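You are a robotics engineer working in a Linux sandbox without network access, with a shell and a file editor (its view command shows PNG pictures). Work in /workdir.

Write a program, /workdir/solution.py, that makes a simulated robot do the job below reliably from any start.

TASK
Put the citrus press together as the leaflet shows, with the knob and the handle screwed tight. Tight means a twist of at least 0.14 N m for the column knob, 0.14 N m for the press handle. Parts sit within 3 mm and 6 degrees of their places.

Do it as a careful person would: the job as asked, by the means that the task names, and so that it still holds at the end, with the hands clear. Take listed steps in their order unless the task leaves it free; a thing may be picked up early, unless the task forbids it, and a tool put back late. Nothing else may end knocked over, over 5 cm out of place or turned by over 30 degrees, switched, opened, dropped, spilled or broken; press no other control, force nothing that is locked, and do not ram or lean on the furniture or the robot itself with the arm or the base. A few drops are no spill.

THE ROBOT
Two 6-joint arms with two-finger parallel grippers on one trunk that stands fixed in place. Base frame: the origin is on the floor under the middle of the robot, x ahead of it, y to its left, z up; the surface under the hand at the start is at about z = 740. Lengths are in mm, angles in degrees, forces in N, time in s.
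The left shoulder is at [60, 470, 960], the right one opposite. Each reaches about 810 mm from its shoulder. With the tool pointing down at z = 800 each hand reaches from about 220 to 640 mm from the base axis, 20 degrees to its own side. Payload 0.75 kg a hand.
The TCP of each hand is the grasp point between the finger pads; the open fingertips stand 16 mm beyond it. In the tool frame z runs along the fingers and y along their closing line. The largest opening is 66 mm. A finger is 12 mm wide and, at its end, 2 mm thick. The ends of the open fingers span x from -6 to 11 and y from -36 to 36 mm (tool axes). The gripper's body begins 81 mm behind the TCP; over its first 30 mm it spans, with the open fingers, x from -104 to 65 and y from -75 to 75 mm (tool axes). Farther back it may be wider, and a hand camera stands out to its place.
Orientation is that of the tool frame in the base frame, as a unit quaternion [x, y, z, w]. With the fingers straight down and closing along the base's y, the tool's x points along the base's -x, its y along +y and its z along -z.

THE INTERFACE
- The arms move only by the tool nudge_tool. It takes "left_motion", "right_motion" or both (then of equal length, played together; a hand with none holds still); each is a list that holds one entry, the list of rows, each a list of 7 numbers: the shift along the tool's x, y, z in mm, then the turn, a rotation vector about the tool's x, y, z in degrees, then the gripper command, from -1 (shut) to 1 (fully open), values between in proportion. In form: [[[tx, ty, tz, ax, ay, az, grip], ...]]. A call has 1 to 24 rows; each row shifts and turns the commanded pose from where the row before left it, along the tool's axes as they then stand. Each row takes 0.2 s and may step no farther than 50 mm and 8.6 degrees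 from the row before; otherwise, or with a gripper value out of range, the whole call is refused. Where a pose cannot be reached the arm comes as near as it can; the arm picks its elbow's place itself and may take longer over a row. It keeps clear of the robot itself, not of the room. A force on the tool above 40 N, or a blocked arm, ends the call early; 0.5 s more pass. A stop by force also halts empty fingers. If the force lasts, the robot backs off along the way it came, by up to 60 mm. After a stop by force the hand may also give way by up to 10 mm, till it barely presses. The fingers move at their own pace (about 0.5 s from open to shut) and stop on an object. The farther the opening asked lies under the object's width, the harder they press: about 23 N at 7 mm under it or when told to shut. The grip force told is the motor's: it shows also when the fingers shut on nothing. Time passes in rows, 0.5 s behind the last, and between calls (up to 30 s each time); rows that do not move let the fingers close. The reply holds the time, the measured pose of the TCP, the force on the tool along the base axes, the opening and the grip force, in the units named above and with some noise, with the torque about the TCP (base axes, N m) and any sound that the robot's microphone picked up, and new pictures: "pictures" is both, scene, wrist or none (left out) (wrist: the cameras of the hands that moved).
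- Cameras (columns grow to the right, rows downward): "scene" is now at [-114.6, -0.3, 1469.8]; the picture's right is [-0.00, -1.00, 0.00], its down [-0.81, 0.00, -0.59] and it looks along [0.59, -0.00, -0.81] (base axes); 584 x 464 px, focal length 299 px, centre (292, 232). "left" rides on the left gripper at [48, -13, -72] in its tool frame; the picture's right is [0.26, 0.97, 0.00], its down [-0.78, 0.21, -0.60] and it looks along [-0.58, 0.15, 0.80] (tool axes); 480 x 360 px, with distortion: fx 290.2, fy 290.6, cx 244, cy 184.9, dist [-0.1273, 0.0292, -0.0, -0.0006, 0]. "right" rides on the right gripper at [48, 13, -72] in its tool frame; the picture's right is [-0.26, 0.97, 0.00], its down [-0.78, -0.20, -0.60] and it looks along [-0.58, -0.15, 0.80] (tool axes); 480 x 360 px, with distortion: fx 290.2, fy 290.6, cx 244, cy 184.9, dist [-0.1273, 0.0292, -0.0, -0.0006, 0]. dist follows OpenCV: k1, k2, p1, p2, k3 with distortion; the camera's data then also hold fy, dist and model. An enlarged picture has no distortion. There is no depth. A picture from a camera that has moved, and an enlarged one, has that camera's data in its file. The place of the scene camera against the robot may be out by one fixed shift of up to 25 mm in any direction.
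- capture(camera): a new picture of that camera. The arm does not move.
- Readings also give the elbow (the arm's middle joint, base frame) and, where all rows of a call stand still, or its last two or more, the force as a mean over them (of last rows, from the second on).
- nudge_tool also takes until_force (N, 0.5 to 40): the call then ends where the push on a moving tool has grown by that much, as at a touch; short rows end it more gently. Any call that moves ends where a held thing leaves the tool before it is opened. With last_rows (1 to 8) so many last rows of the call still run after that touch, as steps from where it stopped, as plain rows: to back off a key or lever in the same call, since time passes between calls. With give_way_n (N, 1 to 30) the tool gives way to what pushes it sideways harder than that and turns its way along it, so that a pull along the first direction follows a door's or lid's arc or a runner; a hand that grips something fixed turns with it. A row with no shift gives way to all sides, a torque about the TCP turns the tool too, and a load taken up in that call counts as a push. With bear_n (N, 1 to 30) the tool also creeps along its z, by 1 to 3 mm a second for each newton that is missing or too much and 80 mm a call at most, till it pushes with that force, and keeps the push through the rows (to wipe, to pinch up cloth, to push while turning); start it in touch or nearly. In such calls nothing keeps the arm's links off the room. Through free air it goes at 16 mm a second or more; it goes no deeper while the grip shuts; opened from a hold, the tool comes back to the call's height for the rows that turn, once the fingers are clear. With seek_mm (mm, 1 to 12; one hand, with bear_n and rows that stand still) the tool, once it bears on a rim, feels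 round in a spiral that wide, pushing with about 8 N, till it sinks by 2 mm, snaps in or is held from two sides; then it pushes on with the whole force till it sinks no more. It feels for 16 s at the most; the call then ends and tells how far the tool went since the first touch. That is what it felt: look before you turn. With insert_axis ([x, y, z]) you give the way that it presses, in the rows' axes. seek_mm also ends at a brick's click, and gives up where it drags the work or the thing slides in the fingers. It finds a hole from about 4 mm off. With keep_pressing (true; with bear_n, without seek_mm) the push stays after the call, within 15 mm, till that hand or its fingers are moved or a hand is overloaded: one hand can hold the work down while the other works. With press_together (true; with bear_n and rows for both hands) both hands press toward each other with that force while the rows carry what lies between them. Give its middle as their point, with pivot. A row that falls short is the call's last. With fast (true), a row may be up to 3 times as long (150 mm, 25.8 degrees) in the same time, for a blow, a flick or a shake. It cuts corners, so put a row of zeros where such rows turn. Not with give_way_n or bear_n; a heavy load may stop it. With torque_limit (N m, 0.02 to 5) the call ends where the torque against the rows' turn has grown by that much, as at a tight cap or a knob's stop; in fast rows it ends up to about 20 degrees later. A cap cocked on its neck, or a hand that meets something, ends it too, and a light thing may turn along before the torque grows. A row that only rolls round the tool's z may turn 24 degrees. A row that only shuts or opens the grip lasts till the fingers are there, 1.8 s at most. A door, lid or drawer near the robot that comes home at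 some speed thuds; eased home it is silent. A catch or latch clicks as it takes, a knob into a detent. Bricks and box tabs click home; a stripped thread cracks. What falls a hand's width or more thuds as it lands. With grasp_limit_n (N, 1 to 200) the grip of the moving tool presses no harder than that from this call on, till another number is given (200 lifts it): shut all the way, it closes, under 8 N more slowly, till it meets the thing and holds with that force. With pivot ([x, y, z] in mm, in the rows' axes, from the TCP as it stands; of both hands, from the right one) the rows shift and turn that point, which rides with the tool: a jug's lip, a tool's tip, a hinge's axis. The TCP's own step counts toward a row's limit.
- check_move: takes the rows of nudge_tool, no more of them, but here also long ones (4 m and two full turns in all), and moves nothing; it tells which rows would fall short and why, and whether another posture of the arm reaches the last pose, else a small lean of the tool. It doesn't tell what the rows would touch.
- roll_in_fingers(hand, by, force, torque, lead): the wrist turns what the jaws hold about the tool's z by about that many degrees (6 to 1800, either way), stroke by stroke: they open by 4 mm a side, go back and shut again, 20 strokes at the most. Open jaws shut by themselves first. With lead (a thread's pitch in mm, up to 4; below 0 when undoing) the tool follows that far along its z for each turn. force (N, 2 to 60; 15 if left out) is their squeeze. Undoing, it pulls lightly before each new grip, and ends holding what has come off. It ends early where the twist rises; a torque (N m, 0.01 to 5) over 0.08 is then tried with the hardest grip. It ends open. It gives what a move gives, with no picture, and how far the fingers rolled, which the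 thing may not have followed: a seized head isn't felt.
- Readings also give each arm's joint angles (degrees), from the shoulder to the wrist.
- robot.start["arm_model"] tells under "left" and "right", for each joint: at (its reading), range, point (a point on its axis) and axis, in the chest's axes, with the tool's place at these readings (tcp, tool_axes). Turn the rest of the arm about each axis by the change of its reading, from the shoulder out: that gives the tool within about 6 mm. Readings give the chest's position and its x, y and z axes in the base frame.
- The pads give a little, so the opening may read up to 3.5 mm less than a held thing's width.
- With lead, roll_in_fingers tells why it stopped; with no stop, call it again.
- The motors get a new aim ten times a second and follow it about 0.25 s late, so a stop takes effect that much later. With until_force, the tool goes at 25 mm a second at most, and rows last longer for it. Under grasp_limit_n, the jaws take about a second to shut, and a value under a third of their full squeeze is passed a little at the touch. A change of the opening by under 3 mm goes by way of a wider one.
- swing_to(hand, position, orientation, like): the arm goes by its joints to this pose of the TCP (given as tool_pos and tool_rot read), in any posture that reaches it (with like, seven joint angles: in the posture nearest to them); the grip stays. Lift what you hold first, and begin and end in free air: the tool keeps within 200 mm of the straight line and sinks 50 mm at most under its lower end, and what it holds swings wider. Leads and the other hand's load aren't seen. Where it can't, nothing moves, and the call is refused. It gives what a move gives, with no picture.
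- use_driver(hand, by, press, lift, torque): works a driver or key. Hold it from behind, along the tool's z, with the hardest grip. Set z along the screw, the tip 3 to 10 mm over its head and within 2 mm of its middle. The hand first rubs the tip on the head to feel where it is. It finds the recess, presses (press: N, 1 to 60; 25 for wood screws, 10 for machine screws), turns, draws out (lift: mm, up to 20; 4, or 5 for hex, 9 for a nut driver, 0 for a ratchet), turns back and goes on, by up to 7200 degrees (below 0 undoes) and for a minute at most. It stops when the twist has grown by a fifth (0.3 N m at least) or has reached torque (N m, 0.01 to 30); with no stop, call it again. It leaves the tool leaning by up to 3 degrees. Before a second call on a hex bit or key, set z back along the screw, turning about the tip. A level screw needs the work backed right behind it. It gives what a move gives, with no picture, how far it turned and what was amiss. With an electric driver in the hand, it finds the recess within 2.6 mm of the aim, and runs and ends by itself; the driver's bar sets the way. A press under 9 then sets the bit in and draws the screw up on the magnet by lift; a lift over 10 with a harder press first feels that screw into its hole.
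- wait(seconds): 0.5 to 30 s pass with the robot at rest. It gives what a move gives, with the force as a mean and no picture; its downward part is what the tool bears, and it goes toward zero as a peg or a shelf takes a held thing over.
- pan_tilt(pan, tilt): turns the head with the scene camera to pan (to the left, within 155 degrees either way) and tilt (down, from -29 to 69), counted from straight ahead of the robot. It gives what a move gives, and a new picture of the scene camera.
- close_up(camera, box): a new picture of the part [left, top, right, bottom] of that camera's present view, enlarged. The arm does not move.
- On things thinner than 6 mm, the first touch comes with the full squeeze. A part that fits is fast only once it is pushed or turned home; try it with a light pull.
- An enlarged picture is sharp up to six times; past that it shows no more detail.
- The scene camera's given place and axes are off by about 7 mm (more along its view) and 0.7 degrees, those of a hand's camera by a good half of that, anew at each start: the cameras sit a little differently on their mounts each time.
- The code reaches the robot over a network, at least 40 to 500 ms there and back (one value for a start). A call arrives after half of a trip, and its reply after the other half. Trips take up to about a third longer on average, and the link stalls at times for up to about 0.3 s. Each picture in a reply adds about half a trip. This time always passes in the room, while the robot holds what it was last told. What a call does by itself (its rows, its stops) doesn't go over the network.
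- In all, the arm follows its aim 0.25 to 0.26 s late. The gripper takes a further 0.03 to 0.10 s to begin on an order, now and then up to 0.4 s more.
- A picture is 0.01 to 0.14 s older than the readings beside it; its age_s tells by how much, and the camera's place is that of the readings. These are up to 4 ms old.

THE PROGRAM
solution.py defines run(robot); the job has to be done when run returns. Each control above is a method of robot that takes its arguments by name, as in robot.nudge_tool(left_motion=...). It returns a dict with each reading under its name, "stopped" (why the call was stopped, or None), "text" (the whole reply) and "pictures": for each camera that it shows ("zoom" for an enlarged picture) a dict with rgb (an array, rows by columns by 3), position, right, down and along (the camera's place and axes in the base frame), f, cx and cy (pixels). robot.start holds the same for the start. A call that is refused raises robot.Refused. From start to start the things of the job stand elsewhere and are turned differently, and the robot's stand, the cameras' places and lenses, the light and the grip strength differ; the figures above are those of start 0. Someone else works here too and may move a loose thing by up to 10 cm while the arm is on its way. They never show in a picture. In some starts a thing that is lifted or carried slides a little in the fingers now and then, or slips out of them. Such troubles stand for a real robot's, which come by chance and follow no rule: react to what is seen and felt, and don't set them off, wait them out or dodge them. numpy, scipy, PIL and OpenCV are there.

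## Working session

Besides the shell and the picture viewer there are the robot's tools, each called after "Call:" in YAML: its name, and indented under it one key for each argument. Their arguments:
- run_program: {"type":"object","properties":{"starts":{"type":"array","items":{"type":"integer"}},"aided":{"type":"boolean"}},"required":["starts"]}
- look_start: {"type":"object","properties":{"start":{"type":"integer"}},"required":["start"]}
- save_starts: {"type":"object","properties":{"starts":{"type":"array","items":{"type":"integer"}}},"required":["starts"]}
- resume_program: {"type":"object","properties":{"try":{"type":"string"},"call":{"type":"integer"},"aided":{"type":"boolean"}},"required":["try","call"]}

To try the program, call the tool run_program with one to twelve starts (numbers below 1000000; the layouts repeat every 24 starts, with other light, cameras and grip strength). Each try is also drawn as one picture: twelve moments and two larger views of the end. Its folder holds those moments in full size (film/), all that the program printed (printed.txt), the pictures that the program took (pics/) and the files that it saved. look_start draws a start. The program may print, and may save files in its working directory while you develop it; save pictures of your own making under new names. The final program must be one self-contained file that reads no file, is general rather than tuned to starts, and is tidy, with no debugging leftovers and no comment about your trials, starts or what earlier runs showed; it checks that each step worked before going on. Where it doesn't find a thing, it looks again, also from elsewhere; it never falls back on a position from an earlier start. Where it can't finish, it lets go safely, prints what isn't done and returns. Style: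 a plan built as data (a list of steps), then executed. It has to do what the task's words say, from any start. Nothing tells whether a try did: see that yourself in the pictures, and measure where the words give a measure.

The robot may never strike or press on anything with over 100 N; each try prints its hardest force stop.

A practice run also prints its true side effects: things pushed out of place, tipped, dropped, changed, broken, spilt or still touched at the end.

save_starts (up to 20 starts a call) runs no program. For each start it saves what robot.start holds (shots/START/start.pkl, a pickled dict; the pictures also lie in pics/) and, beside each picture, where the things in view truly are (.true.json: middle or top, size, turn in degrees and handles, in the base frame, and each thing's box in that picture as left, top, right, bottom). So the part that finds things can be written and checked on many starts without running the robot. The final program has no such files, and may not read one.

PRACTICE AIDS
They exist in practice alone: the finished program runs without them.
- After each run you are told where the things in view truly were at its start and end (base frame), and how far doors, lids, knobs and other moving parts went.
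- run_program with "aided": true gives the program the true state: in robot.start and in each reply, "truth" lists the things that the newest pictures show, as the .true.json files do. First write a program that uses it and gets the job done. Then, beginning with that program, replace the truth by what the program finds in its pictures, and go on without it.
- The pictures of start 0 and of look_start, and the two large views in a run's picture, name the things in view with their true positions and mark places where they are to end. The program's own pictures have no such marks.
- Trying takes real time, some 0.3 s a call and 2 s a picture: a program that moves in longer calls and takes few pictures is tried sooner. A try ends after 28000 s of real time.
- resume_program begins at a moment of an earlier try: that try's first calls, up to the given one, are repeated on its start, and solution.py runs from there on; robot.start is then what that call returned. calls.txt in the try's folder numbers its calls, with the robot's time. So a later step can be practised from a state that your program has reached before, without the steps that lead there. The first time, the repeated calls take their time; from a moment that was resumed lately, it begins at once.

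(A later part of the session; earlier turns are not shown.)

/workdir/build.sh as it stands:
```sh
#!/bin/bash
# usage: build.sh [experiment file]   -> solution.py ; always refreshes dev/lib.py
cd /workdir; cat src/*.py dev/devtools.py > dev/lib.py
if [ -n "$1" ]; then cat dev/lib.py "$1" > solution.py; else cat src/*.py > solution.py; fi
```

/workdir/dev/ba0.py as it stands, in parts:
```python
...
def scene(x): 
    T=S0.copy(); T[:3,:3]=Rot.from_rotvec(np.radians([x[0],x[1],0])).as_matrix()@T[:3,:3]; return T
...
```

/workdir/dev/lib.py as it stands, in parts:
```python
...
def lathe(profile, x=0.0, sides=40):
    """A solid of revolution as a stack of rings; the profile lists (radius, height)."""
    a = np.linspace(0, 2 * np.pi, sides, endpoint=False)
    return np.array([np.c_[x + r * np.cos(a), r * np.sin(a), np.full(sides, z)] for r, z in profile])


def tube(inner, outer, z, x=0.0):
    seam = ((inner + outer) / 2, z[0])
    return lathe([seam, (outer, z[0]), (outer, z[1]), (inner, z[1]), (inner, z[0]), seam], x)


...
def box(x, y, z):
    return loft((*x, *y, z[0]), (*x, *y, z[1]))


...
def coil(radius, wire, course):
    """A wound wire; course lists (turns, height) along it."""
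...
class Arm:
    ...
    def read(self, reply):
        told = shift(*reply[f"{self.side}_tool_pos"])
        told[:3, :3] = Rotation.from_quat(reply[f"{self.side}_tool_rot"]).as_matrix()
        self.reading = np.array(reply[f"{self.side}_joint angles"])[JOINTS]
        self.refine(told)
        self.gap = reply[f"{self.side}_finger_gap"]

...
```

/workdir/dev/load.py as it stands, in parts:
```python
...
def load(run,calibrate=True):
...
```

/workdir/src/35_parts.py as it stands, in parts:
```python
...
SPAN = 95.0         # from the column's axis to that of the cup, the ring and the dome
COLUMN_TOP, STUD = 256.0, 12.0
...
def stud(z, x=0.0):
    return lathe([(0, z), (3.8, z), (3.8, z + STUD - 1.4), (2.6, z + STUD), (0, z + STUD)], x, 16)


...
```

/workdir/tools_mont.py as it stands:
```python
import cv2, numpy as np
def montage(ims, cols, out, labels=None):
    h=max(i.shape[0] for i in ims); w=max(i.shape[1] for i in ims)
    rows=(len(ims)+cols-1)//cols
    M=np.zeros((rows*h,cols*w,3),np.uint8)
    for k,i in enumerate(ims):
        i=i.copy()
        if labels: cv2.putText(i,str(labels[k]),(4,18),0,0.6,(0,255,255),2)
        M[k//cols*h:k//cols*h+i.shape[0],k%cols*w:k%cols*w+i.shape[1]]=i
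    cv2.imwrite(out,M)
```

```bash
cd /workdir; cat src/30_shape.py src/35_parts.py src/40_fit.py
```

```text
# ---------------------------------------------------------------- shapes

def lathe(profile, x=0.0, sides=40):
    """A solid of revolution as a stack of rings; the profile lists (radius, height)."""
    a = np.linspace(0, 2 * np.pi, sides, endpoint=False)
    return np.array([np.c_[x + r * np.cos(a), r * np.sin(a), np.full(sides, z)] for r, z in profile])


def tube(inner, outer, z, x=0.0):
    seam = ((inner + outer) / 2, z[0])
    return lathe([seam, (outer, z[0]), (outer, z[1]), (inner, z[1]), (inner, z[0]), seam], x)


def loft(*sections):
    """A solid through rectangles (x0, x1, y0, y1, z), listed with rising z."""
    rings = [[(x0, y0, z), (x1, y0, z), (x1, y1, z), (x0, y1, z)] for x0, x1, y0, y1, z in sections]
    return capped(np.array(rings, float))


def box(x, y, z):
    return loft((*x, *y, z[0]), (*x, *y, z[1]))


def capped(rings):
    ends = np.broadcast_to(rings[[0, -1]].mean(1, keepdims=True), (2,) + rings.shape[1:])
    return np.concatenate([ends[:1], rings, ends[1:]])


def slab(corners, z):
    """A plate whose corners (x, y, radius) are rounded."""
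    corners = np.array(corners, float)
    side = np.diff(corners[:, :2], axis=0, append=corners[:1, :2])
    out = np.arctan2(-side[:, 0], side[:, 1])
    outline = []
    for (x, y, radius), a, b in zip(corners, np.roll(out, 1), out):
        half = (b - a) % (2 * np.pi) / 2
        centre = np.array([x, y]) - radius / np.cos(half) * np.array([np.cos(a + half), np.sin(a + half)])
        outline += [centre + radius * np.array([np.cos(t), np.sin(t)]) for t in np.linspace(a, a + 2 * half, 7)]
    return capped(np.array([[(x, y, height) for x, y in outline] for height in z]))


def coil(radius, wire, course):
    """A wound wire; course lists (turns, height) along it."""
    turns = np.arange(0, course[-1][0] + 1e-6, 1 / 16)
    a, b = 2 * np.pi * turns[:, None], np.linspace(0, 2 * np.pi, 12, endpoint=False)
    r = radius + wire * np.cos(b)
    z = np.interp(turns, *np.transpose(course))[:, None] - wire * np.sin(b)
    return capped(np.stack([r * np.cos(a), r * np.sin(a), z], -1))


class Mesh:
    """Faces and edges of a union of solids, each given as a stack of rings."""

    def __init__(self, solids):
        faces, ends, normals, source = [], [], [], []
        for index, rings in enumerate(solids):
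            a, d = rings[:-1], rings[1:]
            b, c = np.roll(a, -1, 1), np.roll(d, -1, 1)
            normal = unit(np.cross(c - a, d - b))
            faces += [np.stack(corners, -2).reshape(-1, 3, 3) for corners in ((a, b, c), (a, c, d))]
            for pair, beside in (((a[1:], b[1:]), (normal[:-1], normal[1:])),
                                 ((a, d), (normal, np.roll(normal, 1, 1)))):
                ends.append(np.stack(pair, -2).reshape(-1, 2, 3))
                normals.append(np.stack(beside, -2).reshape(-1, 2, 3))
                source += [index] * len(ends[-1])
        faces = np.concatenate(faces)
        normal = np.cross(faces[:, 1] - faces[:, 0], faces[:, 2] - faces[:, 0])
        real = np.linalg.norm(normal, axis=1) > 1e-6
        self.faces, self.face_normals = faces[real], normal[real]
        ends, normals = np.concatenate(ends), np.concatenate(normals)
        real = normals.any(-1).all(-1)
        self.ends, self.normals, self.source = ends[real], normals[real], np.array(source)[real]
        self.sharp = (self.normals[:, 0] * self.normals[:, 1]).sum(1) < np.cos(np.radians(38))
        corners = self.faces.reshape(-1, 3)
        self.middle = (corners.min(0) + corners.max(0)) / 2
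        self.radius = np.linalg.norm(corners - self.middle, axis=1).max()
        self.hull = corners[ConvexHull(corners).vertices]

    def skin(self, spacing):
        """Points spread over the surface and along its edges."""
        rng = np.random.default_rng(0)
        area = np.linalg.norm(self.face_normals, axis=1) / 2
        count = int(6 * area.sum() / spacing ** 2)
        spread = np.einsum("nk,nkj->nj", rng.dirichlet([0.7] * 3, count),
                           rng.choice(self.faces, count, p=area / area.sum()))
        points = np.concatenate([self.faces.reshape(-1, 3), spread])
        return points[np.unique(np.round(points / spacing), axis=0, return_index=True)[1]]

    def hides(self, eye, points, slack=1.0):
        """Which points lie behind the mesh, seen from the eye (all in the mesh's axes)."""
        rays = points - eye
        length = np.linalg.norm(rays, axis=1)
        hidden = np.zeros(len(points), bool)
        near = np.linalg.norm(np.cross(rays, self.middle - eye), axis=1) < self.radius * length
        front = ((eye - self.faces[:, 0]) * self.face_normals).sum(1) > 1e-3
        if near.any() and front.any():
            basis = np.linalg.inv(np.swapaxes(self.faces[front] - eye, 1, 2)).astype(np.float32)
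            a, b, c = (basis[:, k] @ rays[near].T.astype(np.float32) for k in range(3))
            behind = a + b + c > 1 + slack / length[near]
            hidden[near] = (behind & (np.minimum(np.minimum(a, b), c) > 0)).any(0)
        return hidden

    def contour(self, view, seen, count):
        """Points on the outline and the sharp edges, with their directions; seen is the pose in the camera's axes."""
        eye = inverse(seen)[:3, 3]
        facing = np.einsum("nkj,nj->nk", self.normals, eye - self.ends[:, 0]) > 0
        outline = facing[:, 0] != facing[:, 1]
        index = np.flatnonzero(outline | (self.sharp & facing.all(1)))
        ends = move(seen, self.ends[index])
        pixels = view.pixels(ends)
        length = np.linalg.norm(pixels[:, 1] - pixels[:, 0], axis=1) * (ends[..., 2] > 10).all(1)
        length *= (pixels.max(1) > 0).all(1) & (pixels.min(1) < view.size).all(1)
        run = np.concatenate([[0], np.cumsum(length)])
        marks = np.arange(1, run[-1], max(2.5, run[-1] / count))
        k = np.searchsorted(run, marks) - 1
        index, part = index[k], ((marks - run[k]) / length[k])[:, None]
        along = self.ends[index, 1] - self.ends[index, 0]
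        points = self.ends[index, 0] + part * along
        shown = ~self.hides(eye, points + 0.05 * self.normals[index].sum(1))
        return points[shown], unit(along[shown]), self.source[index[shown]], outline[index[shown]]

    def silhouette(self, view, pose):
        local = move(inverse(view.pose) @ pose, self.faces)
        front = ((move(inverse(pose), view.eye) - self.faces[:, 0]) * self.face_normals).sum(1) > 0
        mask = np.zeros(view.size[::-1], np.uint8)
        for face in np.round(view.pixels(local[front & (local[..., 2] > 10).all(1)]) * 8).astype(np.int32):
            cv2.fillConvexPoly(mask, face, 1, shift=3)
        return mask > 0


# ---------------------------------------------------------------- the press, the things round it and the arms

SPAN = 95.0         # from the column's axis to that of the cup, the ring and the dome
COLUMN_TOP, STUD = 256.0, 12.0


def rod(radius, z, x=0.0):
    return lathe([(0, z[0]), (radius, z[0]), (radius, z[1]), (0, z[1])], x)


def hub(radius, height):
    """A round sleeve and its square hole."""
    return [rod(radius, (0, height)), box((-9.35, 9.35), (-9.35, 9.35), (-0.02, height + 0.02))]


def stud(z, x=0.0):
    return lathe([(0, z), (3.8, z), (3.8, z + STUD - 1.4), (2.6, z + STUD), (0, z + STUD)], x, 16)


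SHAPES = {name: Mesh(solids) for name, solids in {
    "base": [slab([(-36.4, -49.4, 24), (156.4, -74.4, 39), (156.4, 74.4, 39), (-36.4, 49.4, 24)], (0.5, 15)),
             box((-8.8, 8.8), (-8.8, 8.8), (15, COLUMN_TOP)), stud(COLUMN_TOP), tube(28.5, 32, (15, 17.5), SPAN)],
    "sleeve": hub(18, 90),
    "cup": [lathe([(0, 0), (26, 0), (29, 56), (28.4, 56), (25.4, 0.8), (0, 0.8)])],
    "bracket": [*hub(21, 28), tube(40, 48, (0, 10), SPAN), box((17, 50), (-10.8, 10.8), (0.02, 9.8))],
    "funnel": [lathe([(5, 0), (6, 0), (6, 9.6), (37, 23.8), (38.6, 35.8), (46, 35.8), (46, 52), (45.6, 52),
                      (45.6, 36.2), (38.1, 36.2), (36.5, 24), (5, 10), (5, 0)])],
    "strainer": [lathe([(0, 0), (41.7, 0), (41.7, 1), (24.2, 1), (23.2, 12), (19.3, 23), (12.8, 34), (5.4, 40.8),
                        (0, 43)])],
    "spring": [coil(16.3, 1.7, [(0, 1.7), (9, 73.3)])],
    "head": [*hub(21, 44), box((17, 107.8), (-11, 11), (30.5, 43.6)), stud(43.6, 85),
             lathe([(0, 0), (40, 0), (37.5, 10), (31.7, 19), (22.4, 27), (12, 31.5), (0, 33)], SPAN)],
    "knob": [lathe([(0, 0), (12, 0), (12, 15.5), (16.5, 15.5), (16.5, 29), (0, 29)])],
    "handle": [lathe([(0, 0), (8.8, 0), (9.1, 12), (7.6, 20.5), (12.3, 40.5), (13.4, 85), (13, 90), (11.3, 93.6),
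                      (7.5, 96.5), (0, 98)])],
    "drying ring": [tube(40.4, 49, (0, 40))],
    "peg board": [box((-64.5, 64.5), (-35, 35), (0, 11.5)), rod(3.4, (11.5, 22), -35), rod(3.4, (11.5, 22), 35)],
}.items()}


def finger(sign):
    """One finger of two struts; y counts from the face of its tip."""
    sections = [((-22, -18), (20, 24), (7, 27), -63), ((-27.3, -18), (21, 28.5), (6.5, 27), -57),
                ((-26, -16), (15, 27), (5.8, 26.5), -50), ((-20.5, -11.5), (9.5, 18.5), (4.5, 24), -38),
                ((-7.6, 2), (2, 12), (1.3, 8), -4.5), ((-1.5, 3.5), (3.5, 8.5), (-0.5, 1.5), 13.5)]
    struts = [loft(*[(*xs[k], *sorted(sign * np.array(y)), z) for *xs, y, z in sections]) for k in (0, 1)]
    return Mesh([*struts, box((-20, 20), sorted((7 * sign, 27 * sign)), (-79, -60))])


FINGERS = {sign: finger(sign) for sign in (1, -1)}
PALM = Mesh([box((-19, 19), (-75, 75), (-100, -79)), box((-32, 32), (-60, 60), (-104, -100)),
             box((-40, 13), (-19, 19), (-137, -88)), box((-66, -40), (-13, 13), (-137, -118)),
             loft((-102, -96, -24, 24, -96), (-111, -61, -24, 24, -114), (-115, -63, -24, 24, -122),
                  (-80, -70, -24, 24, -142)),
             box((19, 65), (-26, 26), (-97, -73)),
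             lathe([(0, -235), (38, -215), (38, -137), (0, -137)], sides=12)])
FOREARM = Mesh([move(about("y", 90), lathe([(0, -30), (40, -20), (40, 40), (24, 60), (24, 160), (38, 190),
                                            (38, 300), (0, 300)], sides=10))])


def arm_pieces(frames, gap):
    """Meshes and poses of an arm's fingers, palm and forearm."""
    elbow, _, tool = frames
    return [*[(FINGERS[sign], tool @ shift(y=sign * gap / 2)) for sign in (1, -1)], (PALM, tool), (FOREARM, elbow)]


# ---------------------------------------------------------------- fitting shapes to pictures

class Edges:
    """A shape's contour points in one view, and the picture's edges found beside them."""

    def __init__(self, view, camera, mesh, pose, screens, reach, count):
        self.seen = inverse(camera) @ pose
        points, along, source, outline = mesh.contour(view, self.seen, count)
        pixels = view.pixels(move(self.seen, points))
        shown = view.inside(pixels, 4)
        for screen, where in screens:
            back = inverse(where)
            shown[shown] = ~screen.hides(move(back, camera[:3, 3]), move(back @ pose, points[shown]))
        self.view, self.total = view, len(points)
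        self.points, self.pixels = points[shown], pixels[shown]
        self.source, self.outline = source[shown], outline[shown]
        self.along = unit(view.pixels(move(self.seen, self.points + 0.1 * along[shown])) - self.pixels)
        self.across = self.along[:, ::-1] * [1, -1]
        self.steps = np.arange(-reach - 1.5, reach + 1.6, 0.5)
        self.strength = np.zeros((len(self.points), len(self.steps)))
        self.found = self.strength + self.steps
        if len(self.points):
            self.search()

    def search(self):
        line = self.pixels[:, None] + self.steps[:, None] * self.across[:, None]
        slope = [sum(self.view.sample(image, line + d * self.along[:, None]) for d in (-1, 0, 1)) / 3
                 for image in self.view.slopes]
        cross, beside = (np.linalg.norm(np.einsum("knsc,nk->nsc", slope, v), axis=-1)
                         for v in (self.across, self.along))
        before, after = np.roll(cross, 1, 1), np.roll(cross, -1, 1)
        peak = (cross > before) & (cross >= after) & (cross > 2 * beside) & self.view.inside(line)
        peak[:, [0, -1]] = False
        faint = 0.07 * self.view.sample(self.view.light, line).mean(-1) + 0.002
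        self.strength = peak * cross ** 2 / (cross ** 2 + faint ** 2)
        self.found += peak * 0.25 * (after - before) / np.maximum(2 * cross - before - after, 1e-9)

    def offsets(self, local):
        """How far the points, given in the camera's axes, have come from where they were sampled."""
        return ((self.view.pixels(local) - self.pixels) * self.across).sum(-1)

    def pull(self, offsets, width):
        """Each point's distance to the edges near it, and the trust that this deserves."""
        gap = self.found - offsets[:, None]
        vote = self.strength ** 2 * np.exp(-0.5 * (gap / width) ** 2)
        total = vote.sum(1)
        return (vote * gap).sum(1) / (total + 1e-9), total / (total + 0.15)

    def support(self, width=1.0):
        """For each point, how clearly the picture has an edge right there."""
        return (self.strength * np.exp(-0.5 * (self.found / width) ** 2)).max(1)


@dataclass(eq=False)
class Thing:
    """A shape and its pose: in the base frame, or in the tool frame of the arm that holds it."""

    name: str
    pose: np.ndarray
    holder: str = None

    @property
    def mesh(self):
        return SHAPES[self.name]

    def frame(self, view):
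        return np.eye(4) if self.holder is None else view.frames[self.holder][2]

    def where(self, view):
        return self.frame(view) @ self.pose


def screens(view, things):
    """Meshes and poses of all that may hide something in this view."""
    found = [(thing.mesh, thing.where(view)) for thing in things]
    for side, frames in view.frames.items():
        found += arm_pieces(frames, view.hands[side][1])[:2 if side == view.side else 4]
    return found


def doubt(pose, aside, up, lean, turn):
    """How far a pose may be off, sideways and upward in the room, as a matrix that gives twists."""
    return np.kron(np.eye(2), pose[:3, :3].T) @ np.diag([aside, aside, up, lean, lean, turn])


def fit(doubts, views, others=(), reaches=(8, 4, 2), count=400):
    """Move things, each as far as its doubt allows, till their contours lie on the pictures' edges.

    Each camera may give a little too, so that what one picture shows side by side is measured
    more finely than the calibration would allow. Returns each thing's edges in each view.
    """
    things = list(doubts)
    cameras = [view.pose for view in views]
    give = [np.diag([1.0] * 3 + [0.15] * 3 if view.side else [1.0] * 3 + [0.03] * 3) for view in views]
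    prior = 4 * np.linalg.inv(block_diag(*[d @ d.T for d in [*doubts.values(), *give]]))
    anchors = inverse(np.array([thing.pose for thing in things] + cameras))
    probes = np.array([from_twist(d) for d in 0.01 * np.eye(6)])

    def find_edges(reach):
        return {(i, j): Edges(view, cameras[j], thing.mesh, thing.where(view),
                              screens(view, {*things, *others} - {thing}), reach, count)
                for i, thing in enumerate(things) for j, view in enumerate(views)}

    for reach in reaches:
        found = {key: edges for key, edges in find_edges(reach).items() if len(edges.points)}
        for width in np.geomspace(0.7 * reach, max(0.6, 0.2 * reach), 5):
            known = prior.copy()
            drive = -prior @ to_twist(anchors @ [*[thing.pose for thing in things], *cameras]).ravel()
            for (i, j), edges in found.items():
                seen = inverse(cameras[j]) @ things[i].where(views[j])
                offsets = edges.offsets(move(np.concatenate([[seen], seen @ probes, inverse(probes) @ seen]), edges.points))
                gap, trust = edges.pull(offsets[0], width)
                slope = (offsets[1:] - offsets[0]) / 0.01
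                weighted = slope * trust / (0.7 + 0.5 * width) ** 2
                index = np.r_[6 * i + np.arange(6), 6 * (len(things) + j) + np.arange(6)]
                known[np.ix_(index, index)] += weighted @ slope.T
                drive[index] += weighted @ gap
            steps = [from_twist(step) for step in np.linalg.solve(known, drive).reshape(-1, 6)]
            for thing, step in zip(things, steps):
                thing.pose = thing.pose @ step
            cameras = [camera @ step for camera, step in zip(cameras, steps[len(things):])]
    found = find_edges(reaches[-1])
    return {thing: [found[i, j] for j in range(len(views))] for i, thing in enumerate(things)}
```

```bash
cd /workdir; cat src/50_rig.py dev/devtools.py dev/load.py dev/exp4.py
```

```text
# ---------------------------------------------------------------- the robot

OPEN = 66.0
PARK = np.array([-25.0, -28, 110, 0, 97, -5])       # out of the scene camera's view of the table


class Arm:
    """One arm, led joint by joint so that the sag and the friction of its soft joints cancel."""

    SAG = np.array([0, 0.16, 0.085, 0.8, 0.36, 2.0])        # degrees for each N m of weight
    PLAY = np.array([0.23, 0.61, 0.46, 0.18, 0.26, 0.29])   # degrees that friction holds back
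    PLAY_GAIN = np.array([0, 0.065, 0, 0, 0, 0])            # more of that for each N m

    def __init__(self, rig, side):
        self.rig, self.side, self.told_chain = rig, side, rig.calibration.told_chains[side]
        self.read(rig.robot.start)
        self.aim = self.reading.copy()
        self.opening = OPEN
        self.learnt = np.zeros((2, 6))      # further lag when a joint turns forward, and back

    def read(self, reply):
        told = shift(*reply[f"{self.side}_tool_pos"])
        told[:3, :3] = Rotation.from_quat(reply[f"{self.side}_tool_rot"]).as_matrix()
        self.reading = np.array(reply[f"{self.side}_joint angles"])[JOINTS]
        self.refine(told)
        self.gap = reply[f"{self.side}_finger_gap"]

    def refine(self, told):
        """Sharpen the joint readings with a reading of the tool's pose."""
        J = self.told_chain.jacobian(self.reading)
        miss = to_twist(inverse(self.told_chain.tool(self.reading)) @ told)
        self.reading = self.reading + np.linalg.solve(J.T @ J + np.eye(6), J.T @ miss)

    @property
    def chain(self):
        return self.rig.calibration.chains[self.side]

    @property
    def offsets(self):
        return self.rig.calibration.offsets[self.side]

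    @property
    def joints(self):
        return self.reading + self.offsets

    @property
    def pose(self):
        return self.chain.tool(self.joints)

    def lag(self, q, way):
        """By how much the joints stay off their aim; way is 1, -1 or, at rest, 0 for each."""
        elbow, wrist, tool = self.chain.frames(q + np.eye(7, 6) * 0.01)
        energy = 9.81e-3 * (0.81 * elbow[:, 2, 3] + 0.58 * wrist[:, 2, 3] + 0.85 * move(tool, [-19, 0, -91])[:, 2])
        weight = (energy[:6] - energy[6]) / np.radians(0.01)
        learnt = ((1 + way) * self.learnt[0] + (1 - way) * self.learnt[1]) / 2
        return learnt - self.SAG * weight - way * (self.PLAY + self.PLAY_GAIN * np.abs(weight))

    def aim_for(self, q, way):
        return q - self.offsets - self.lag(q, way)

    def swing(self, q):
        """Go through free air, joint by joint."""
        aim = self.aim_for(q, np.clip(q - self.joints, -1, 1))
        goal = self.told_chain.tool(aim)
        self.send("swing_to", aim, hand=self.side, position=goal[:3, 3].tolist(), like=np.insert(aim, 2, 0).tolist(),
                  orientation=Rotation.from_matrix(goal[:3, :3]).as_quat().tolist())

    def send(self, control, aim, **arguments):
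        reply = self.rig.call(control, **arguments)
        self.aim = self.aim_for(self.joints, np.zeros(6)) if reply["stopped"] else aim
        if reply["stopped"]:
            raise Trouble(f"the {self.side} arm stopped: {reply['stopped']}")

    def play(self, aims, **options):
        """Send one row for each aim, or more where the step is long."""
        steps = [self.aim]
        for aim in aims:
            twist = to_twist(inverse(self.told_chain.tool(steps[-1])) @ self.told_chain.tool(aim))
            count = int(max(np.linalg.norm(twist[:3]) / 40, np.linalg.norm(twist[3:]) / 7.5)) + 1
            steps += list(np.linspace(steps[-1], aim, count + 1)[1:])
        poses = self.told_chain.tool(steps)
        rows = [[*row, 2 * self.opening / OPEN - 1] for row in to_twist(inverse(poses[:-1]) @ poses[1:]).tolist()]
        for batch in np.array_split(np.arange(len(rows)), (len(rows) + 23) // 24):
            self.send("nudge_tool", steps[batch[-1] + 1], **options,
                      **{f"{self.side}_motion": [[rows[k] for k in batch]]})

    def follow(self, path, learn=True):
        """Go along a path of joint angles, one for each row, and come to rest without strain."""
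        start = self.joints
        ways = [np.zeros(6)]
        for step in np.diff([start, *path], axis=0):
            ways.append(np.clip(ways[-1] + step / 0.03, -1, 1))
        self.play([self.aim_for(start, 0.8 * ways[1]), *map(self.aim_for, path, ways[1:]),
                   *[self.aim_for(path[-1], ways[-1])] * 2, self.aim_for(path[-1], ways[0])])
        if learn:
            miss = np.clip(self.joints - path[-1], -0.5, 0.5)
            self.learnt += 0.8 * miss * [ways[-1] > 0.9, ways[-1] < -0.9]

    def line(self, goal, stride=10.0):
        """Joint angles along the straight way to a tool pose, about stride mm apart."""
        twist = to_twist(inverse(self.pose) @ goal)
        count = int(max(np.linalg.norm(twist[:3]) / stride, np.linalg.norm(twist[3:]) / 5)) + 1
        path = [self.joints]
        for part in np.linspace(0, 1, count + 1)[1:]:
            path.append(self.chain.solve(self.pose @ from_twist(part * twist), path[-1]))
        if not np.isfinite(path).all():
            raise Trouble(f"the {self.side} arm cannot reach")
        return path[1:]

    def reach(self, goal, stride=10.0, within=0.6):
        """Go straight to a tool pose in free air and settle there."""
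        for _ in range(4):
            self.follow(self.line(goal, stride))
            miss = to_twist(inverse(goal) @ self.pose)
            if np.linalg.norm(miss[:3]) < within and np.linalg.norm(miss[3:]) < within:
                break

    def fingers(self, opening, force=200):
        self.opening = float(np.clip(opening, 0, OPEN))
        self.play([self.aim], grasp_limit_n=force)


class Rig:
    """The two arms and the three cameras."""

    def __init__(self, robot):
        self.robot = robot
        self.calibration = Calibration(robot.start)
        self.arms = {side: Arm(self, side) for side in SIDES}
        self.lenses = {camera: View(picture) for camera, picture in robot.start["pictures"].items()}

    def call(self, control, **arguments):
        try:
            reply = getattr(self.robot, control)(**arguments)
        except self.robot.Refused as refusal:
            raise Trouble(f"{control} was refused: {refusal}") from None
        if "left_tool_pos" in reply:
            for arm in self.arms.values():
                arm.read(reply)
        return reply

    def placed(self, view, camera):
        """The view with the arms' state noted and its camera's true pose."""
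        view.side = camera if camera in SIDES else None
        view.hands = {side: (arm.reading, arm.gap) for side, arm in self.arms.items()}
        return self.calibration.place(view)

    def look(self, camera, point=None, span=None):
        """A new picture: the whole view, or one about span mm high round a point."""
        if point is None:
            picture = self.call("capture", camera=camera)["pictures"][camera]
        else:
            lens = self.placed(self.lenses[camera], camera)
            half = span * lens.focal[1] / np.linalg.norm(point - lens.eye) / lens.size[1] / 2
            half = np.clip(half, 1 / 12, 1 / 2) * lens.size
            middle = np.clip(lens.project(point), half, lens.size - half)
            picture = self.call("close_up", camera=camera, box=[*middle - half, *middle + half])["pictures"]["zoom"]
        view = View(picture)
        if camera in SIDES:
            self.arms[camera].refine(view.told @ inverse(self.calibration.told_mounts[camera]))
        return self.placed(view, camera)

    def aim_head(self):
        self.lenses["scene"] = View(self.call("pan_tilt", pan=0, tilt=49)["pictures"]["scene"])

    def survey(self):
        return [self.look("scene", np.array([465, y, TABLE]), 480) for y in (440, 55, -330)]




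# ======== dev tools
import pickle, time, traceback
np.set_printoptions(precision=2,suppress=True,linewidth=170)
LOG=[]; NOTES=[]
class Rec:
    def __init__(s,robot):
        s._r=robot; s.start=robot.start; s.Refused=robot.Refused; LOG.append(('start',{},robot.start))
    def __getattr__(s,name):
        def f(**k):
            r=getattr(s._r,name)(**k); LOG.append((name,k,r))
            if r.get('stopped') or 'sound' in r: print(len(LOG)-1,name,r.get('stopped'),r.get('sound'))
            return r
        return f
def now(): return [r['t'] for _,_,r in LOG if 't' in r][-1]
def truth():
    t={}
    for _,_,r in LOG:
        for x in r.get('truth',[]): t[x['name']]=x
    return t
def tool(p,yaw,tilt=0,roll=0): return shift(*p)@about('z',yaw)@about('y',180-tilt)@about('z',roll)
def posture(arm,T):
    qs=[q for q in arm.chain.postures(T) if np.isfinite(q).all() and (q>arm.chain.limits[:,0]+3).all() and (q<arm.chain.limits[:,1]-3).all()]
    return min(qs,key=lambda q:abs(q[3])+.2*abs(q[5]))
CALQ=np.array([[30,11,106,-14,46,-122],[40,24,89,-28,80,-111],[6,19,110,55,69,-83],[26,12,104,1,54,56],[55,0,132,-55,62,40],[-5,-24,138,58,48,60]],float)
def setup(robot,errors=None):
    rig=Rig(Rec(robot))
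    if errors is None:
        for a in rig.arms.values(): a.swing(PARK)
        rig.aim_head(); scene=rig.survey(); looks=[]
        for h,a in rig.arms.items():
            for q in CALQ: a.swing(q); looks.append(rig.look(h))
            a.swing(PARK)
        print(rig.calibration.adjust(scene,looks),rig.calibration.errors.round(3).tolist())
    else:
        rig.calibration.assume(np.array(errors))
        for a in rig.arms.values(): a.swing(PARK)
        rig.aim_head()
    return rig
def guarded(f):
    def run(robot):
        try: f(robot)
        except Exception: print(traceback.format_exc()[-900:])
        pickle.dump(LOG,open('log.pkl','wb')); pickle.dump(NOTES,open('notes.pkl','wb'))
    return run
NAMES={'press base':'base','juice cup':'cup','spacer sleeve':'sleeve','ring bracket':'bracket','juice funnel':'funnel','strainer cone':'strainer','coil spring':'spring','press head':'head','column knob':'knob','press handle':'handle','drying ring':'drying ring','peg board':'peg board'}
def from_truth(tr):
    out={}
    for k,t in tr.items():
        if k not in NAMES: continue
        n=NAMES[k]; yaw=t['yaw']-(90 if n in('base','bracket','head','peg board') else 0)+(90 if n=='peg board' else 0)
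        out[n]=Thing(n,shift(*t['centre'])@about('z',yaw)@about('y',t.get('tilt',0))@shift(*-SHAPES[n].middle))
    return out
def draw(edges,size=460,gamma=.7,focus=None,pad=1.2):
    """edges: list of Edges in one view"""
    v=edges[0].view; P=np.concatenate([e.pixels for e in edges]) if focus is None else focus
    if len(P)<2: P=np.array([[0,0],v.size])
    c=(P.min(0)+P.max(0))/2; r=max((P.max(0)-P.min(0)).max()/2*pad,20); k=size/2/r; M=np.array([[k,0,size/2-k*c[0]],[0,k,size/2-k*c[1]]])
    im=cv2.warpAffine((255*(v.rgb[...,::-1]/255.)**gamma).astype(np.uint8),M,(size,size),flags=cv2.INTER_CUBIC)
    for e in edges:
        for p,ss in zip(e.pixels,e.support()): cv2.circle(im,tuple(np.round((M[:,:2]@p+M[:,2])*8).astype(int).tolist()),8,(0,255,255) if ss>.4 else (255,0,255),-1,cv2.LINE_AA,3)
    return im
def sheet(ims,cols,name):
    ims=list(ims)+[np.zeros_like(ims[0])]*(-len(ims)%cols); cv2.imwrite(name,np.vstack([np.hstack(ims[i:i+cols]) for i in range(0,len(ims),cols)]))
import pickle,sys,time,os,glob
sys.path.insert(0,'/workdir/dev'); sys.path.insert(0,'/workdir')
from lib import *
from tools_mont import montage
np.set_printoptions(precision=2,suppress=True,linewidth=170)
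class Fake:
    def __init__(s,start): s.start=start
def getlog(run): return pickle.load(open(glob.glob(f'/workdir/runs/{run}*/log.pkl')[0],'rb'))
def load(run,calibrate=True):
    LOG=getlog(run); run=os.path.basename(glob.glob(f'/workdir/runs/{run}*')[0])
    rig=Rig(Fake(LOG[0][2])); cal=rig.calibration
    scene=[];looks=[];truth={}
    for i,(n,k,r) in enumerate(LOG):
        if 'left_tool_pos' in r:
            for a in rig.arms.values(): a.read(r)
        for t in r.get('truth',[]): truth.setdefault(t['name'],t)
        if n=='start': continue
        for cam,p in r.get('pictures',{}).items():
            v=View(p); v.index=i; v.kind=cam
            if cam=='zoom': cam=k['camera']
            if cam!='scene': rig.arms[cam].refine(v.told@inverse(cal.told_mounts[cam])); looks.append(v)
            elif v.kind=='zoom': scene.append(v)
            rig.placed(v,cam)
    f=f'/workdir/runs/{run}/cal.npy'
    if calibrate and os.path.exists(f): cal.assume(np.load(f))
    elif calibrate:
        t=time.time(); g=cal.adjust(scene[:3],looks[:50] if run.startswith('004') else looks[:12 if run<'008' else 16]); np.save(f,cal.errors); print(run,g,round(time.time()-t,1),'s')
    for v in scene+looks: cal.place(v)
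    return cal,scene,looks,truth
def trace(run,side):
    """per call: commanded joints per row and reading after"""
    LOG=getlog(run); rig=Rig(Fake(LOG[0][2])); a=rig.arms[side]; aim=a.reading; out=[]
    for i,(n,k,r) in enumerate(LOG):
        aims=None
        if n=='swing_to' and k['hand']==side: aim=np.array(k['like'])[JOINTS]; aims=[aim]
        if n=='nudge_tool' and side+'_motion' in k:
            aims=[]
            for row in k[side+'_motion'][0]: aim=a.told_chain.solve(a.told_chain.tool(aim)@from_twist(row[:6]),aim); aims.append(aim)
        if 'left_tool_pos' in r: a.read(r); out.append((i,n,r['t'],aims,aim,a.reading,r))
    return out
def gam(v,g=.7): return (255*(v.rgb[...,::-1]/255.)**g).astype(np.uint8)
@guarded
def run(robot):
    rig=setup(robot); L=rig.arms['left']; R=rig.arms['right']; tr=truth()
    eye=rig.placed(rig.lenses['scene'],'scene').eye
    p=np.array([340,130,880.]); ray=unit(p-eye); z=unit(np.cross(ray,[0,0,1.])); 
    for roll in (0,90,180,-90,45,-45):
        T=from_axes([ray,np.cross(z,ray),z],p)@about('z',roll)
        try: L.swing(posture(L,T))
        except Exception as e: print(roll,e); continue
        rig.look('scene',move(L.pose,[0,0,-90]),290); rig.look('scene',move(L.pose,[0,0,-30]),120)
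    b=tr['press base']; B=shift(*b['centre'][:2],740)@about('z',b['yaw']-90)@shift(-61); top=move(B,[0,0,255])
    L.swing(posture(L,tool((400,200,1050),-40,60)))
    rig.look('scene',top,100); rig.look('scene',move(B,[70,0,10]),170)
    def peek(arm,point,yaw,tilt,dist,spans,roll=0):
        T=tool((0,0,0),yaw,tilt,roll); cam=rig.calibration.mount(arm.side); T[:3,3]=point-move(T@cam,[0,-.3*dist,dist])
        q=posture(arm,T); print('peek',T[:3,3],q); arm.swing(q)
        for s in spans: rig.look(arm.side,np.array(point),s)
    peek(L,top,-40,50,170,(50,)); peek(L,top,-15,65,170,(50,))
    L.swing(posture(L,tool((400,200,1050),-40,60)))
    peek(L,move(B,[70,0,14]),-40,25,220,(170,70),180)
    L.swing(posture(L,tool((400,260,1000),-40,0)))
    s=tr['spacer sleeve']['centre']; peek(L,np.array([s[0],s[1],830]),-30,30,150,(45,),180)
    s=tr['coil spring']['centre']; L.swing(posture(L,tool((560,230,1000),-30,40))); peek(L,np.array([s[0],s[1],780]),-30,70,220,(100,),180)
    # servo test
    T=tool((500,200,1000),-35,60); L.swing(posture(L,T))
    def err(T): return np.r_[L.pose[:3,3]-T[:3,3],angle_between(L.pose[:3,2],T[:3,2])]
    print('swing',err(T),now())
    for d in [(0,0,0),(0,0,0),(0,0,-30),(0,0,-30),(0,0,-60),(2,0,0),(-1,0,0),(0,1,0),(0,0,1),(0,0,-1),(.5,.5,0),(0,0,100),(20,0,0),(-20,0,0)]:
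        T=shift(*d)@T; L.follow(L.line(T)); print(d,err(T),now())
    rig.call('wait',seconds=10); print('creep',err(T),L.learnt)
    # base
    hd=heading(B)+180-90
    G=tool(move(B,[0,0,70]),hd+0,50); print('base heading',heading(B))
    for yaw in (hd,hd+90):
        G=tool(move(B,[0,0,80]),yaw,65)
        try: q=posture(L,G); print('grasp',yaw,q); break
        except Exception: print('no',yaw)
    P=G@shift(z=-50); L.swing(posture(L,shift(z=100)@P)); L.reach(P,20); rig.look('left'); L.reach(G); L.fingers(0); print('gap',L.gap); rig.look('scene',move(B,[50,0,60]),300)
    G=L.pose
    for dz in (5,10,20,30,45):
        T=shift(z=dz)@G; L.follow(L.line(T),learn=False); print('lift',dz,err(T),L.gap)
    rig.look('scene',move(B,[50,0,60]),300)
    L.follow(L.line(G),learn=False)
    for d in (10,20,40,70,100):
        T=shift(-d*.7,d*.7)@G; L.follow(L.line(T),learn=False); print('drag',d,err(T),L.gap)
    rig.look('scene',move(B,[50,0,60]),300)
    L.follow([L.joints],learn=False); L.fingers(66); L.reach(L.pose@shift(z=-60)); rig.look('scene',move(B,[50,0,60]),300)
```

```bash
cd /workdir; ls; ls tmp runs runs/007_start0 | head -120; cat tmp/truth.txt | head -60
```

```text
build.sh
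dev
pics
runs
shots
solution.py
src
start0
tmp
tools_mont.py
runs:
003_start0
004_start0
005_start25
005_start26
005_start27
005_start28
005_start34
005_start35
005_start38
005_start40
005_start42
005_start47
006_start0
007_start0

runs/007_start0:
cal.npy
calls.txt
film
film.png
log.pkl
notes.pkl
pics
printed.txt
solution.py

tmp:
B.pkl
D.pkl
a.png
b.png
m0.png
m1.png
old
pairs.pkl
truth.txt
blue glass cloth
   4 {'name': 'blue glass cloth', 'centre': [307.0, 814.0, 755.0], 'corners': [[204.0, 764.0, 759.0], [317.0, 700.0, 741.0], [444.0, 786.0, 741.0], [376.0, 935.0, 746.0]], 'top_z': 785.0}
   15 {'name': 'blue glass cloth', 'centre': [258.0, 864.0, 755.0], 'corners': [[154.0, 814.0, 759.0], [267.0, 750.0, 741.0], [394.0, 836.0, 741.0], [326.0, 985.0, 746.0]], 'top_z': 785.0}
coil spring
   0 663 152 777 yaw -63 tilt 0 740 815 [36.0, 36.0, 75.0]
   1 292 67 777 yaw 111 tilt 0 740 815 
   2 571 238 777 yaw -70 tilt 0 740 815 
   3 593 213 777 yaw 42 tilt 0 740 815 
   4 630 126 777 yaw -80 tilt 0 740 815 
   5 559 438 777 yaw 108 tilt 0 740 815 
   6 532 339 777 yaw -68 tilt 0 740 815 
   7 532 233 777 yaw -177 tilt 0 740 815 
   8 548 197 777 yaw 117 tilt 0 740 815 
   9 599 308 777 yaw -36 tilt 0 740 815 
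   10 548 338 777 yaw -140 tilt 0 740 815 
   11 635 249 777 yaw 14 tilt 0 740 815 
   12 562 235 777 yaw -70 tilt 0 740 815 
   13 593 173 777 yaw 148 tilt 0 740 815 
   14 633 93 777 yaw -31 tilt 0 740 815 
   15 299 91 777 yaw -74 tilt 0 740 815 
   16 403 89 777 yaw -156 tilt 0 740 815 
   17 402 104 777 yaw -112 tilt 0 740 815 
   18 572 318 777 yaw -153 tilt 0 740 815 
   19 458 255 777 yaw 176 tilt 0 740 815 
   20 460 224 777 yaw -154 tilt 0 740 815 
   21 292 66 777 yaw 20 tilt 0 740 815 
   22 427 178 777 yaw -12 tilt 0 740 815 
   23 415 313 777 yaw -123 tilt 0 740 815 
column knob
   0 449 -144 754 yaw -97 tilt 0 740 769 [34.0, 34.0, 29.0]
   1 435 -388 754 yaw 109 tilt 0 740 769 
   2 486 -286 766 yaw -160 tilt 0 752 781 
   3 455 -369 754 yaw -147 tilt 0 740 769 
   4 391 -314 754 yaw 113 tilt 0 740 769 
   5 464 -47 754 yaw -42 tilt 0 740 769 
   6 581 -352 766 yaw 18 tilt 0 752 781 
   7 498 -86 754 yaw -172 tilt 0 740 769 
   8 542 -359 754 yaw -47 tilt 0 740 769 
   9 528 -316 754 yaw 129 tilt 0 740 769 
   10 381 -354 754 yaw 4 tilt 0 740 769 
   11 555 -215 755 yaw 73 tilt 70 730 781 
   12 476 -341 754 yaw -165 tilt 0 740 769 
   13 554 -214 755 yaw -87 tilt 70 730 781 
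   14 414 -253 754 yaw 3 tilt 0 740 769 
   15 405 -287 754 yaw -73 tilt 0 740 769 
   16 624 -330 766 yaw -47 tilt 0 752 781 
   17 552 -373 754 yaw 17 tilt 0 740 769 
   18 402 -166 754 yaw 16 tilt 180 740 769 
   19 452 -385 754 yaw -18 tilt 0 740 769 
   20 470 -276 766 yaw 131 tilt 0 752 781 
   21 531 -282 766 yaw 55 tilt 0 752 781 
   22 579 -147 766 yaw 98 tilt 0 752 781 
   23 405 -348 756 yaw -156 tilt 73 729 782 
drying ring
   0 381 -229 760 yaw 90 tilt 0 740 780 [98.0, 98.0, 40.0]
   1 339 -311 760 yaw 85 tilt 0 740 780 
   2 353 -280 760 yaw 90 tilt 0 740 780 
   3 353 -180 760 yaw 90 tilt 0 740 780 
   4 390 -212 760 yaw 85 tilt 0 740 780 
   5 334 -78 760 yaw 102 tilt 0 740 780 
```

View /workdir/start0/pics/000_scene.png

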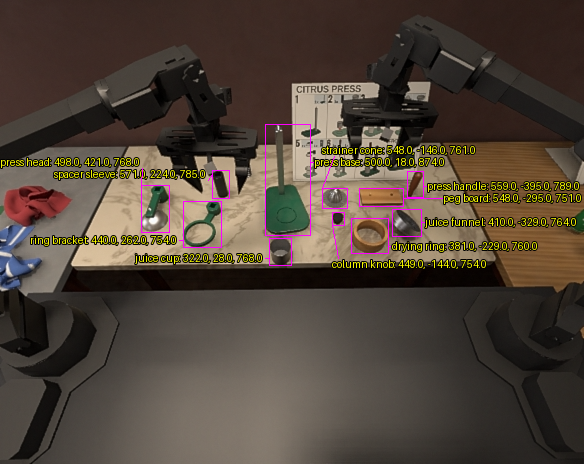

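```bash
cd /workdir; python3 - <<'E'
import re
s=open('src/35_parts.py').read()
s=s.replace('''box((-8.8, 8.8), (-8.8, 8.8), (15, COLUMN_TOP)), stud(COLUMN_TOP), tube(28.5, 32, (15, 17.5), SPAN)],''','''box((-8.8, 8.8), (-8.8, 8.8), (15, COLUMN_TOP)), stud(COLUMN_TOP),
             lathe([(30.5, 14.9), (33.2, 14.9), (32.6, 17.5), (29.55, 17.5), (27.8, 14.9), (30.5, 14.9)], SPAN)],''')
s=s.replace("coil(16.3, 1.7, [(0, 1.7), (9, 73.3)])","coil(16.1, 1.6, [(0, 1.7), (1, 3.5), (8.5, 70), (9.5, 73.4)])")
open('src/35_parts.py','w').write(s)
E
./build.sh; ls shots/0 shots/0/pics; python3 - <<'E'
import json,glob
for s in (0,4,18):
    d=json.load(open(glob.glob(f'/workdir/shots/{s}/pics/*scene.true.json')[0]))
    for t in (d if isinstance(d,list) else d['things']): print(s,t)
E
```

```text
shots/0:
pics
start.pkl

shots/0/pics:
000_left.json
000_left.png
000_left.true.json
000_right.json
000_right.png
000_right.true.json
000_scene.json
000_scene.png
000_scene.true.json
0 {'name': 'press base', 'centre': [500.0, 18.0, 874.0], 'size': [138.0, 195.0, 268.0], 'yaw': -81.0, 'tilt': 0, 'foot_top_z': [740.0, 1008.0], 'box': [265, 124, 310, 235]}
0 {'name': 'juice cup', 'centre': [322.0, 28.0, 768.0], 'size': [58.0, 58.0, 56.0], 'yaw': 64.0, 'tilt': 0, 'foot_top_z': [740.0, 796.0], 'box': [269, 238, 291, 265]}
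0 {'name': 'spacer sleeve', 'centre': [571.0, 224.0, 785.0], 'size': [36.0, 36.0, 90.0], 'yaw': -171.0, 'tilt': 0, 'foot_top_z': [740.0, 830.0], 'box': [212, 170, 229, 198]}
0 {'name': 'ring bracket', 'centre': [440.0, 262.0, 754.0], 'size': [96.0, 164.0, 28.0], 'yaw': -110.0, 'tilt': 0, 'foot_top_z': [740.0, 768.0], 'box': [183, 201, 221, 247]}
0 {'name': 'juice funnel', 'centre': [410.0, -329.0, 764.0], 'size': [93.0, 93.0, 52.0], 'yaw': -159.0, 'tilt': 37, 'foot_top_z': [715.0, 812.0], 'box': [392, 209, 421, 236]}
0 {'name': 'strainer cone', 'centre': [548.0, -146.0, 761.0], 'size': [83.0, 83.0, 43.0], 'yaw': 117.0, 'tilt': 0, 'foot_top_z': [740.0, 783.0], 'box': [322, 188, 347, 208]}
0 {'name': 'coil spring', 'centre': [663.0, 152.0, 777.0], 'size': [36.0, 36.0, 75.0], 'yaw': -63.0, 'tilt': 0, 'foot_top_z': [740.0, 815.0]}
0 {'name': 'press head', 'centre': [498.0, 421.0, 768.0], 'size': [80.0, 156.0, 56.0], 'yaw': -90.0, 'tilt': 0, 'foot_top_z': [740.0, 796.0], 'box': [141, 185, 169, 232]}
0 {'name': 'column knob', 'centre': [449.0, -144.0, 754.0], 'size': [34.0, 34.0, 29.0], 'yaw': -97.0, 'tilt': 0, 'foot_top_z': [740.0, 769.0], 'box': [332, 212, 344, 225]}
0 {'name': 'press handle', 'centre': [559.0, -395.0, 789.0], 'size': [27.0, 27.0, 98.0], 'yaw': -16.0, 'tilt': 0, 'foot_top_z': [740.0, 838.0], 'box': [407, 171, 423, 197]}
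0 {'name': 'drying ring', 'centre': [381.0, -229.0, 760.0], 'size': [98.0, 98.0, 40.0], 'yaw': 90.0, 'tilt': 0, 'foot_top_z': [740.0, 780.0], 'box': [351, 218, 388, 253]}
0 {'name': 'peg board', 'centre': [548.0, -295.0, 751.0], 'size': [130.0, 70.0, 22.0], 'yaw': -90.0, 'tilt': 0, 'foot_top_z': [740.0, 762.0], 'box': [359, 188, 403, 206]}
4 {'name': 'press base', 'centre': [476.0, 68.0, 874.0], 'size': [138.0, 195.0, 268.0], 'yaw': -173.0, 'tilt': 0, 'foot_top_z': [740.0, 1008.0], 'box': [252, 225, 311, 305]}
4 {'name': 'juice cup', 'centre': [355.0, -111.0, 768.0], 'size': [58.0, 58.0, 56.0], 'yaw': 84.0, 'tilt': 0, 'foot_top_z': [740.0, 796.0], 'box': [329, 301, 350, 327]}
4 {'name': 'spacer sleeve', 'centre': [354.0, 6.0, 785.0], 'size': [36.0, 36.0, 90.0], 'yaw': -144.0, 'tilt': 0, 'foot_top_z': [740.0, 830.0], 'box': [294, 297, 307, 325]}
4 {'name': 'ring bracket', 'centre': [676.0, 276.0, 754.0], 'size': [96.0, 164.0, 28.0], 'yaw': 121.0, 'tilt': 0, 'foot_top_z': [740.0, 768.0], 'box': [217, 231, 243, 259]}
4 {'name': 'juice funnel', 'centre': [390.0, -212.0, 770.0], 'size': [93.0, 93.0, 52.0], 'yaw': 85.0, 'tilt': 0, 'foot_top_z': [744.0, 796.0], 'box': [356, 288, 388, 316]}
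4 {'name': 'strainer cone', 'centre': [562.0, -106.0, 761.0], 'size': [83.0, 83.0, 43.0], 'yaw': -3.0, 'tilt': 0, 'foot_top_z': [740.0, 783.0], 'box': [319, 260, 342, 278]}
4 {'name': 'coil spring', 'centre': [630.0, 126.0, 777.0], 'size': [36.0, 36.0, 75.0], 'yaw': -80.0, 'tilt': 0, 'foot_top_z': [740.0, 815.0], 'box': [263, 238, 273, 257]}
4 {'name': 'press head', 'centre': [439.0, 393.0, 768.0], 'size': [80.0, 156.0, 56.0], 'yaw': 73.0, 'tilt': 0, 'foot_top_z': [740.0, 796.0], 'box': [162, 274, 202, 314]}
4 {'name': 'column knob', 'centre': [391.0, -314.0, 754.0], 'size': [34.0, 34.0, 29.0], 'yaw': 113.0, 'tilt': 0, 'foot_top_z': [740.0, 769.0], 'box': [397, 301, 409, 314]}
4 {'name': 'press handle', 'centre': [593.0, -194.0, 789.0], 'size': [27.0, 27.0, 98.0], 'yaw': 151.0, 'tilt': 0, 'foot_top_z': [740.0, 838.0], 'box': [351, 242, 361, 265]}
4 {'name': 'blue glass cloth', 'centre': [307.0, 814.0, 755.0], 'corners': [[204.0, 764.0, 759.0], [317.0, 700.0, 741.0], [444.0, 786.0, 741.0], [376.0, 935.0, 746.0]], 'top_z': 785.0, 'box': [0, 289, 70, 361]}
4 {'name': 'red napkin', 'centre': [527.0, 819.0, 758.0], 'corners': [[442.0, 803.0, 744.0], [555.0, 719.0, 741.0], [609.0, 879.0, 743.0], [563.0, 936.0, 742.0]], 'top_z': 797.0, 'box': [45, 254, 105, 292]}
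4 {'name': 'drying ring', 'centre': [390.0, -212.0, 760.0], 'size': [98.0, 98.0, 40.0], 'yaw': 85.0, 'tilt': 0, 'foot_top_z': [740.0, 780.0], 'box': [353, 296, 388, 325]}
4 {'name': 'peg board', 'centre': [548.0, -295.0, 751.0], 'size': [130.0, 70.0, 22.0], 'yaw': -90.0, 'tilt': 0, 'foot_top_z': [740.0, 762.0], 'box': [364, 263, 406, 280]}
18 {'name': 'press base', 'centre': [393.0, 130.0, 874.0], 'size': [138.0, 195.0, 268.0], 'yaw': -98.0, 'tilt': 0, 'foot_top_z': [740.0, 1008.0], 'box': [280, 164, 327, 261]}
18 {'name': 'juice cup', 'centre': [362.0, -14.0, 768.0], 'size': [58.0, 58.0, 56.0], 'yaw': -110.0, 'tilt': 0, 'foot_top_z': [740.0, 796.0], 'box': [337, 235, 357, 258]}
18 {'name': 'spacer sleeve', 'centre': [384.0, 492.0, 785.0], 'size': [36.0, 36.0, 90.0], 'yaw': 170.0, 'tilt': 0, 'foot_top_z': [740.0, 830.0], 'box': [199, 198, 216, 222]}
18 {'name': 'ring bracket', 'centre': [404.0, 339.0, 754.0], 'size': [96.0, 164.0, 28.0], 'yaw': -117.0, 'tilt': 0, 'foot_top_z': [740.0, 768.0], 'box': [231, 204, 268, 239]}
18 {'name': 'juice funnel', 'centre': [336.0, -163.0, 770.0], 'size': [93.0, 93.0, 52.0], 'yaw': 95.0, 'tilt': 0, 'foot_top_z': [744.0, 796.0], 'box': [378, 247, 411, 276]}
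18 {'name': 'strainer cone', 'centre': [465.0, -62.0, 761.0], 'size': [83.0, 83.0, 43.0], 'yaw': 94.0, 'tilt': 0, 'foot_top_z': [740.0, 783.0], 'box': [350, 222, 374, 241]}
18 {'name': 'coil spring', 'centre': [572.0, 318.0, 777.0], 'size': [36.0, 36.0, 75.0], 'yaw': -153.0, 'tilt': 0, 'foot_top_z': [740.0, 815.0], 'box': [265, 176, 275, 195]}
18 {'name': 'press head', 'centre': [611.0, 480.0, 768.0], 'size': [80.0, 156.0, 56.0], 'yaw': -91.0, 'tilt': 0, 'foot_top_z': [740.0, 796.0], 'box': [224, 160, 247, 192]}
18 {'name': 'column knob', 'centre': [402.0, -166.0, 754.0], 'size': [34.0, 34.0, 29.0], 'yaw': 16.0, 'tilt': 180, 'foot_top_z': [740.0, 769.0]}
18 {'name': 'press handle', 'centre': [424.0, -238.0, 789.0], 'size': [27.0, 27.0, 98.0], 'yaw': 166.0, 'tilt': 0, 'foot_top_z': [740.0, 838.0], 'box': [410, 232, 428, 253]}
18 {'name': 'drying ring', 'centre': [336.0, -163.0, 760.0], 'size': [98.0, 98.0, 40.0], 'yaw': 95.0, 'tilt': 0, 'foot_top_z': [740.0, 780.0], 'box': [374, 252, 409, 282]}
18 {'name': 'peg board', 'centre': [498.0, -195.0, 751.0], 'size': [130.0, 70.0, 22.0], 'yaw': -90.0, 'tilt': 0, 'foot_top_z': [740.0, 762.0], 'box': [381, 219, 420, 242]}
18 {'name': 'leaflet', 'centre': [651.0, -173.0, 873.0], 'size': [420.0, 193.0, 265.0], 'yaw': -88.0, 'tilt': 0, 'foot_top_z': [740.0, 1005.0], 'box': [339, 124, 490, 228]}
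```

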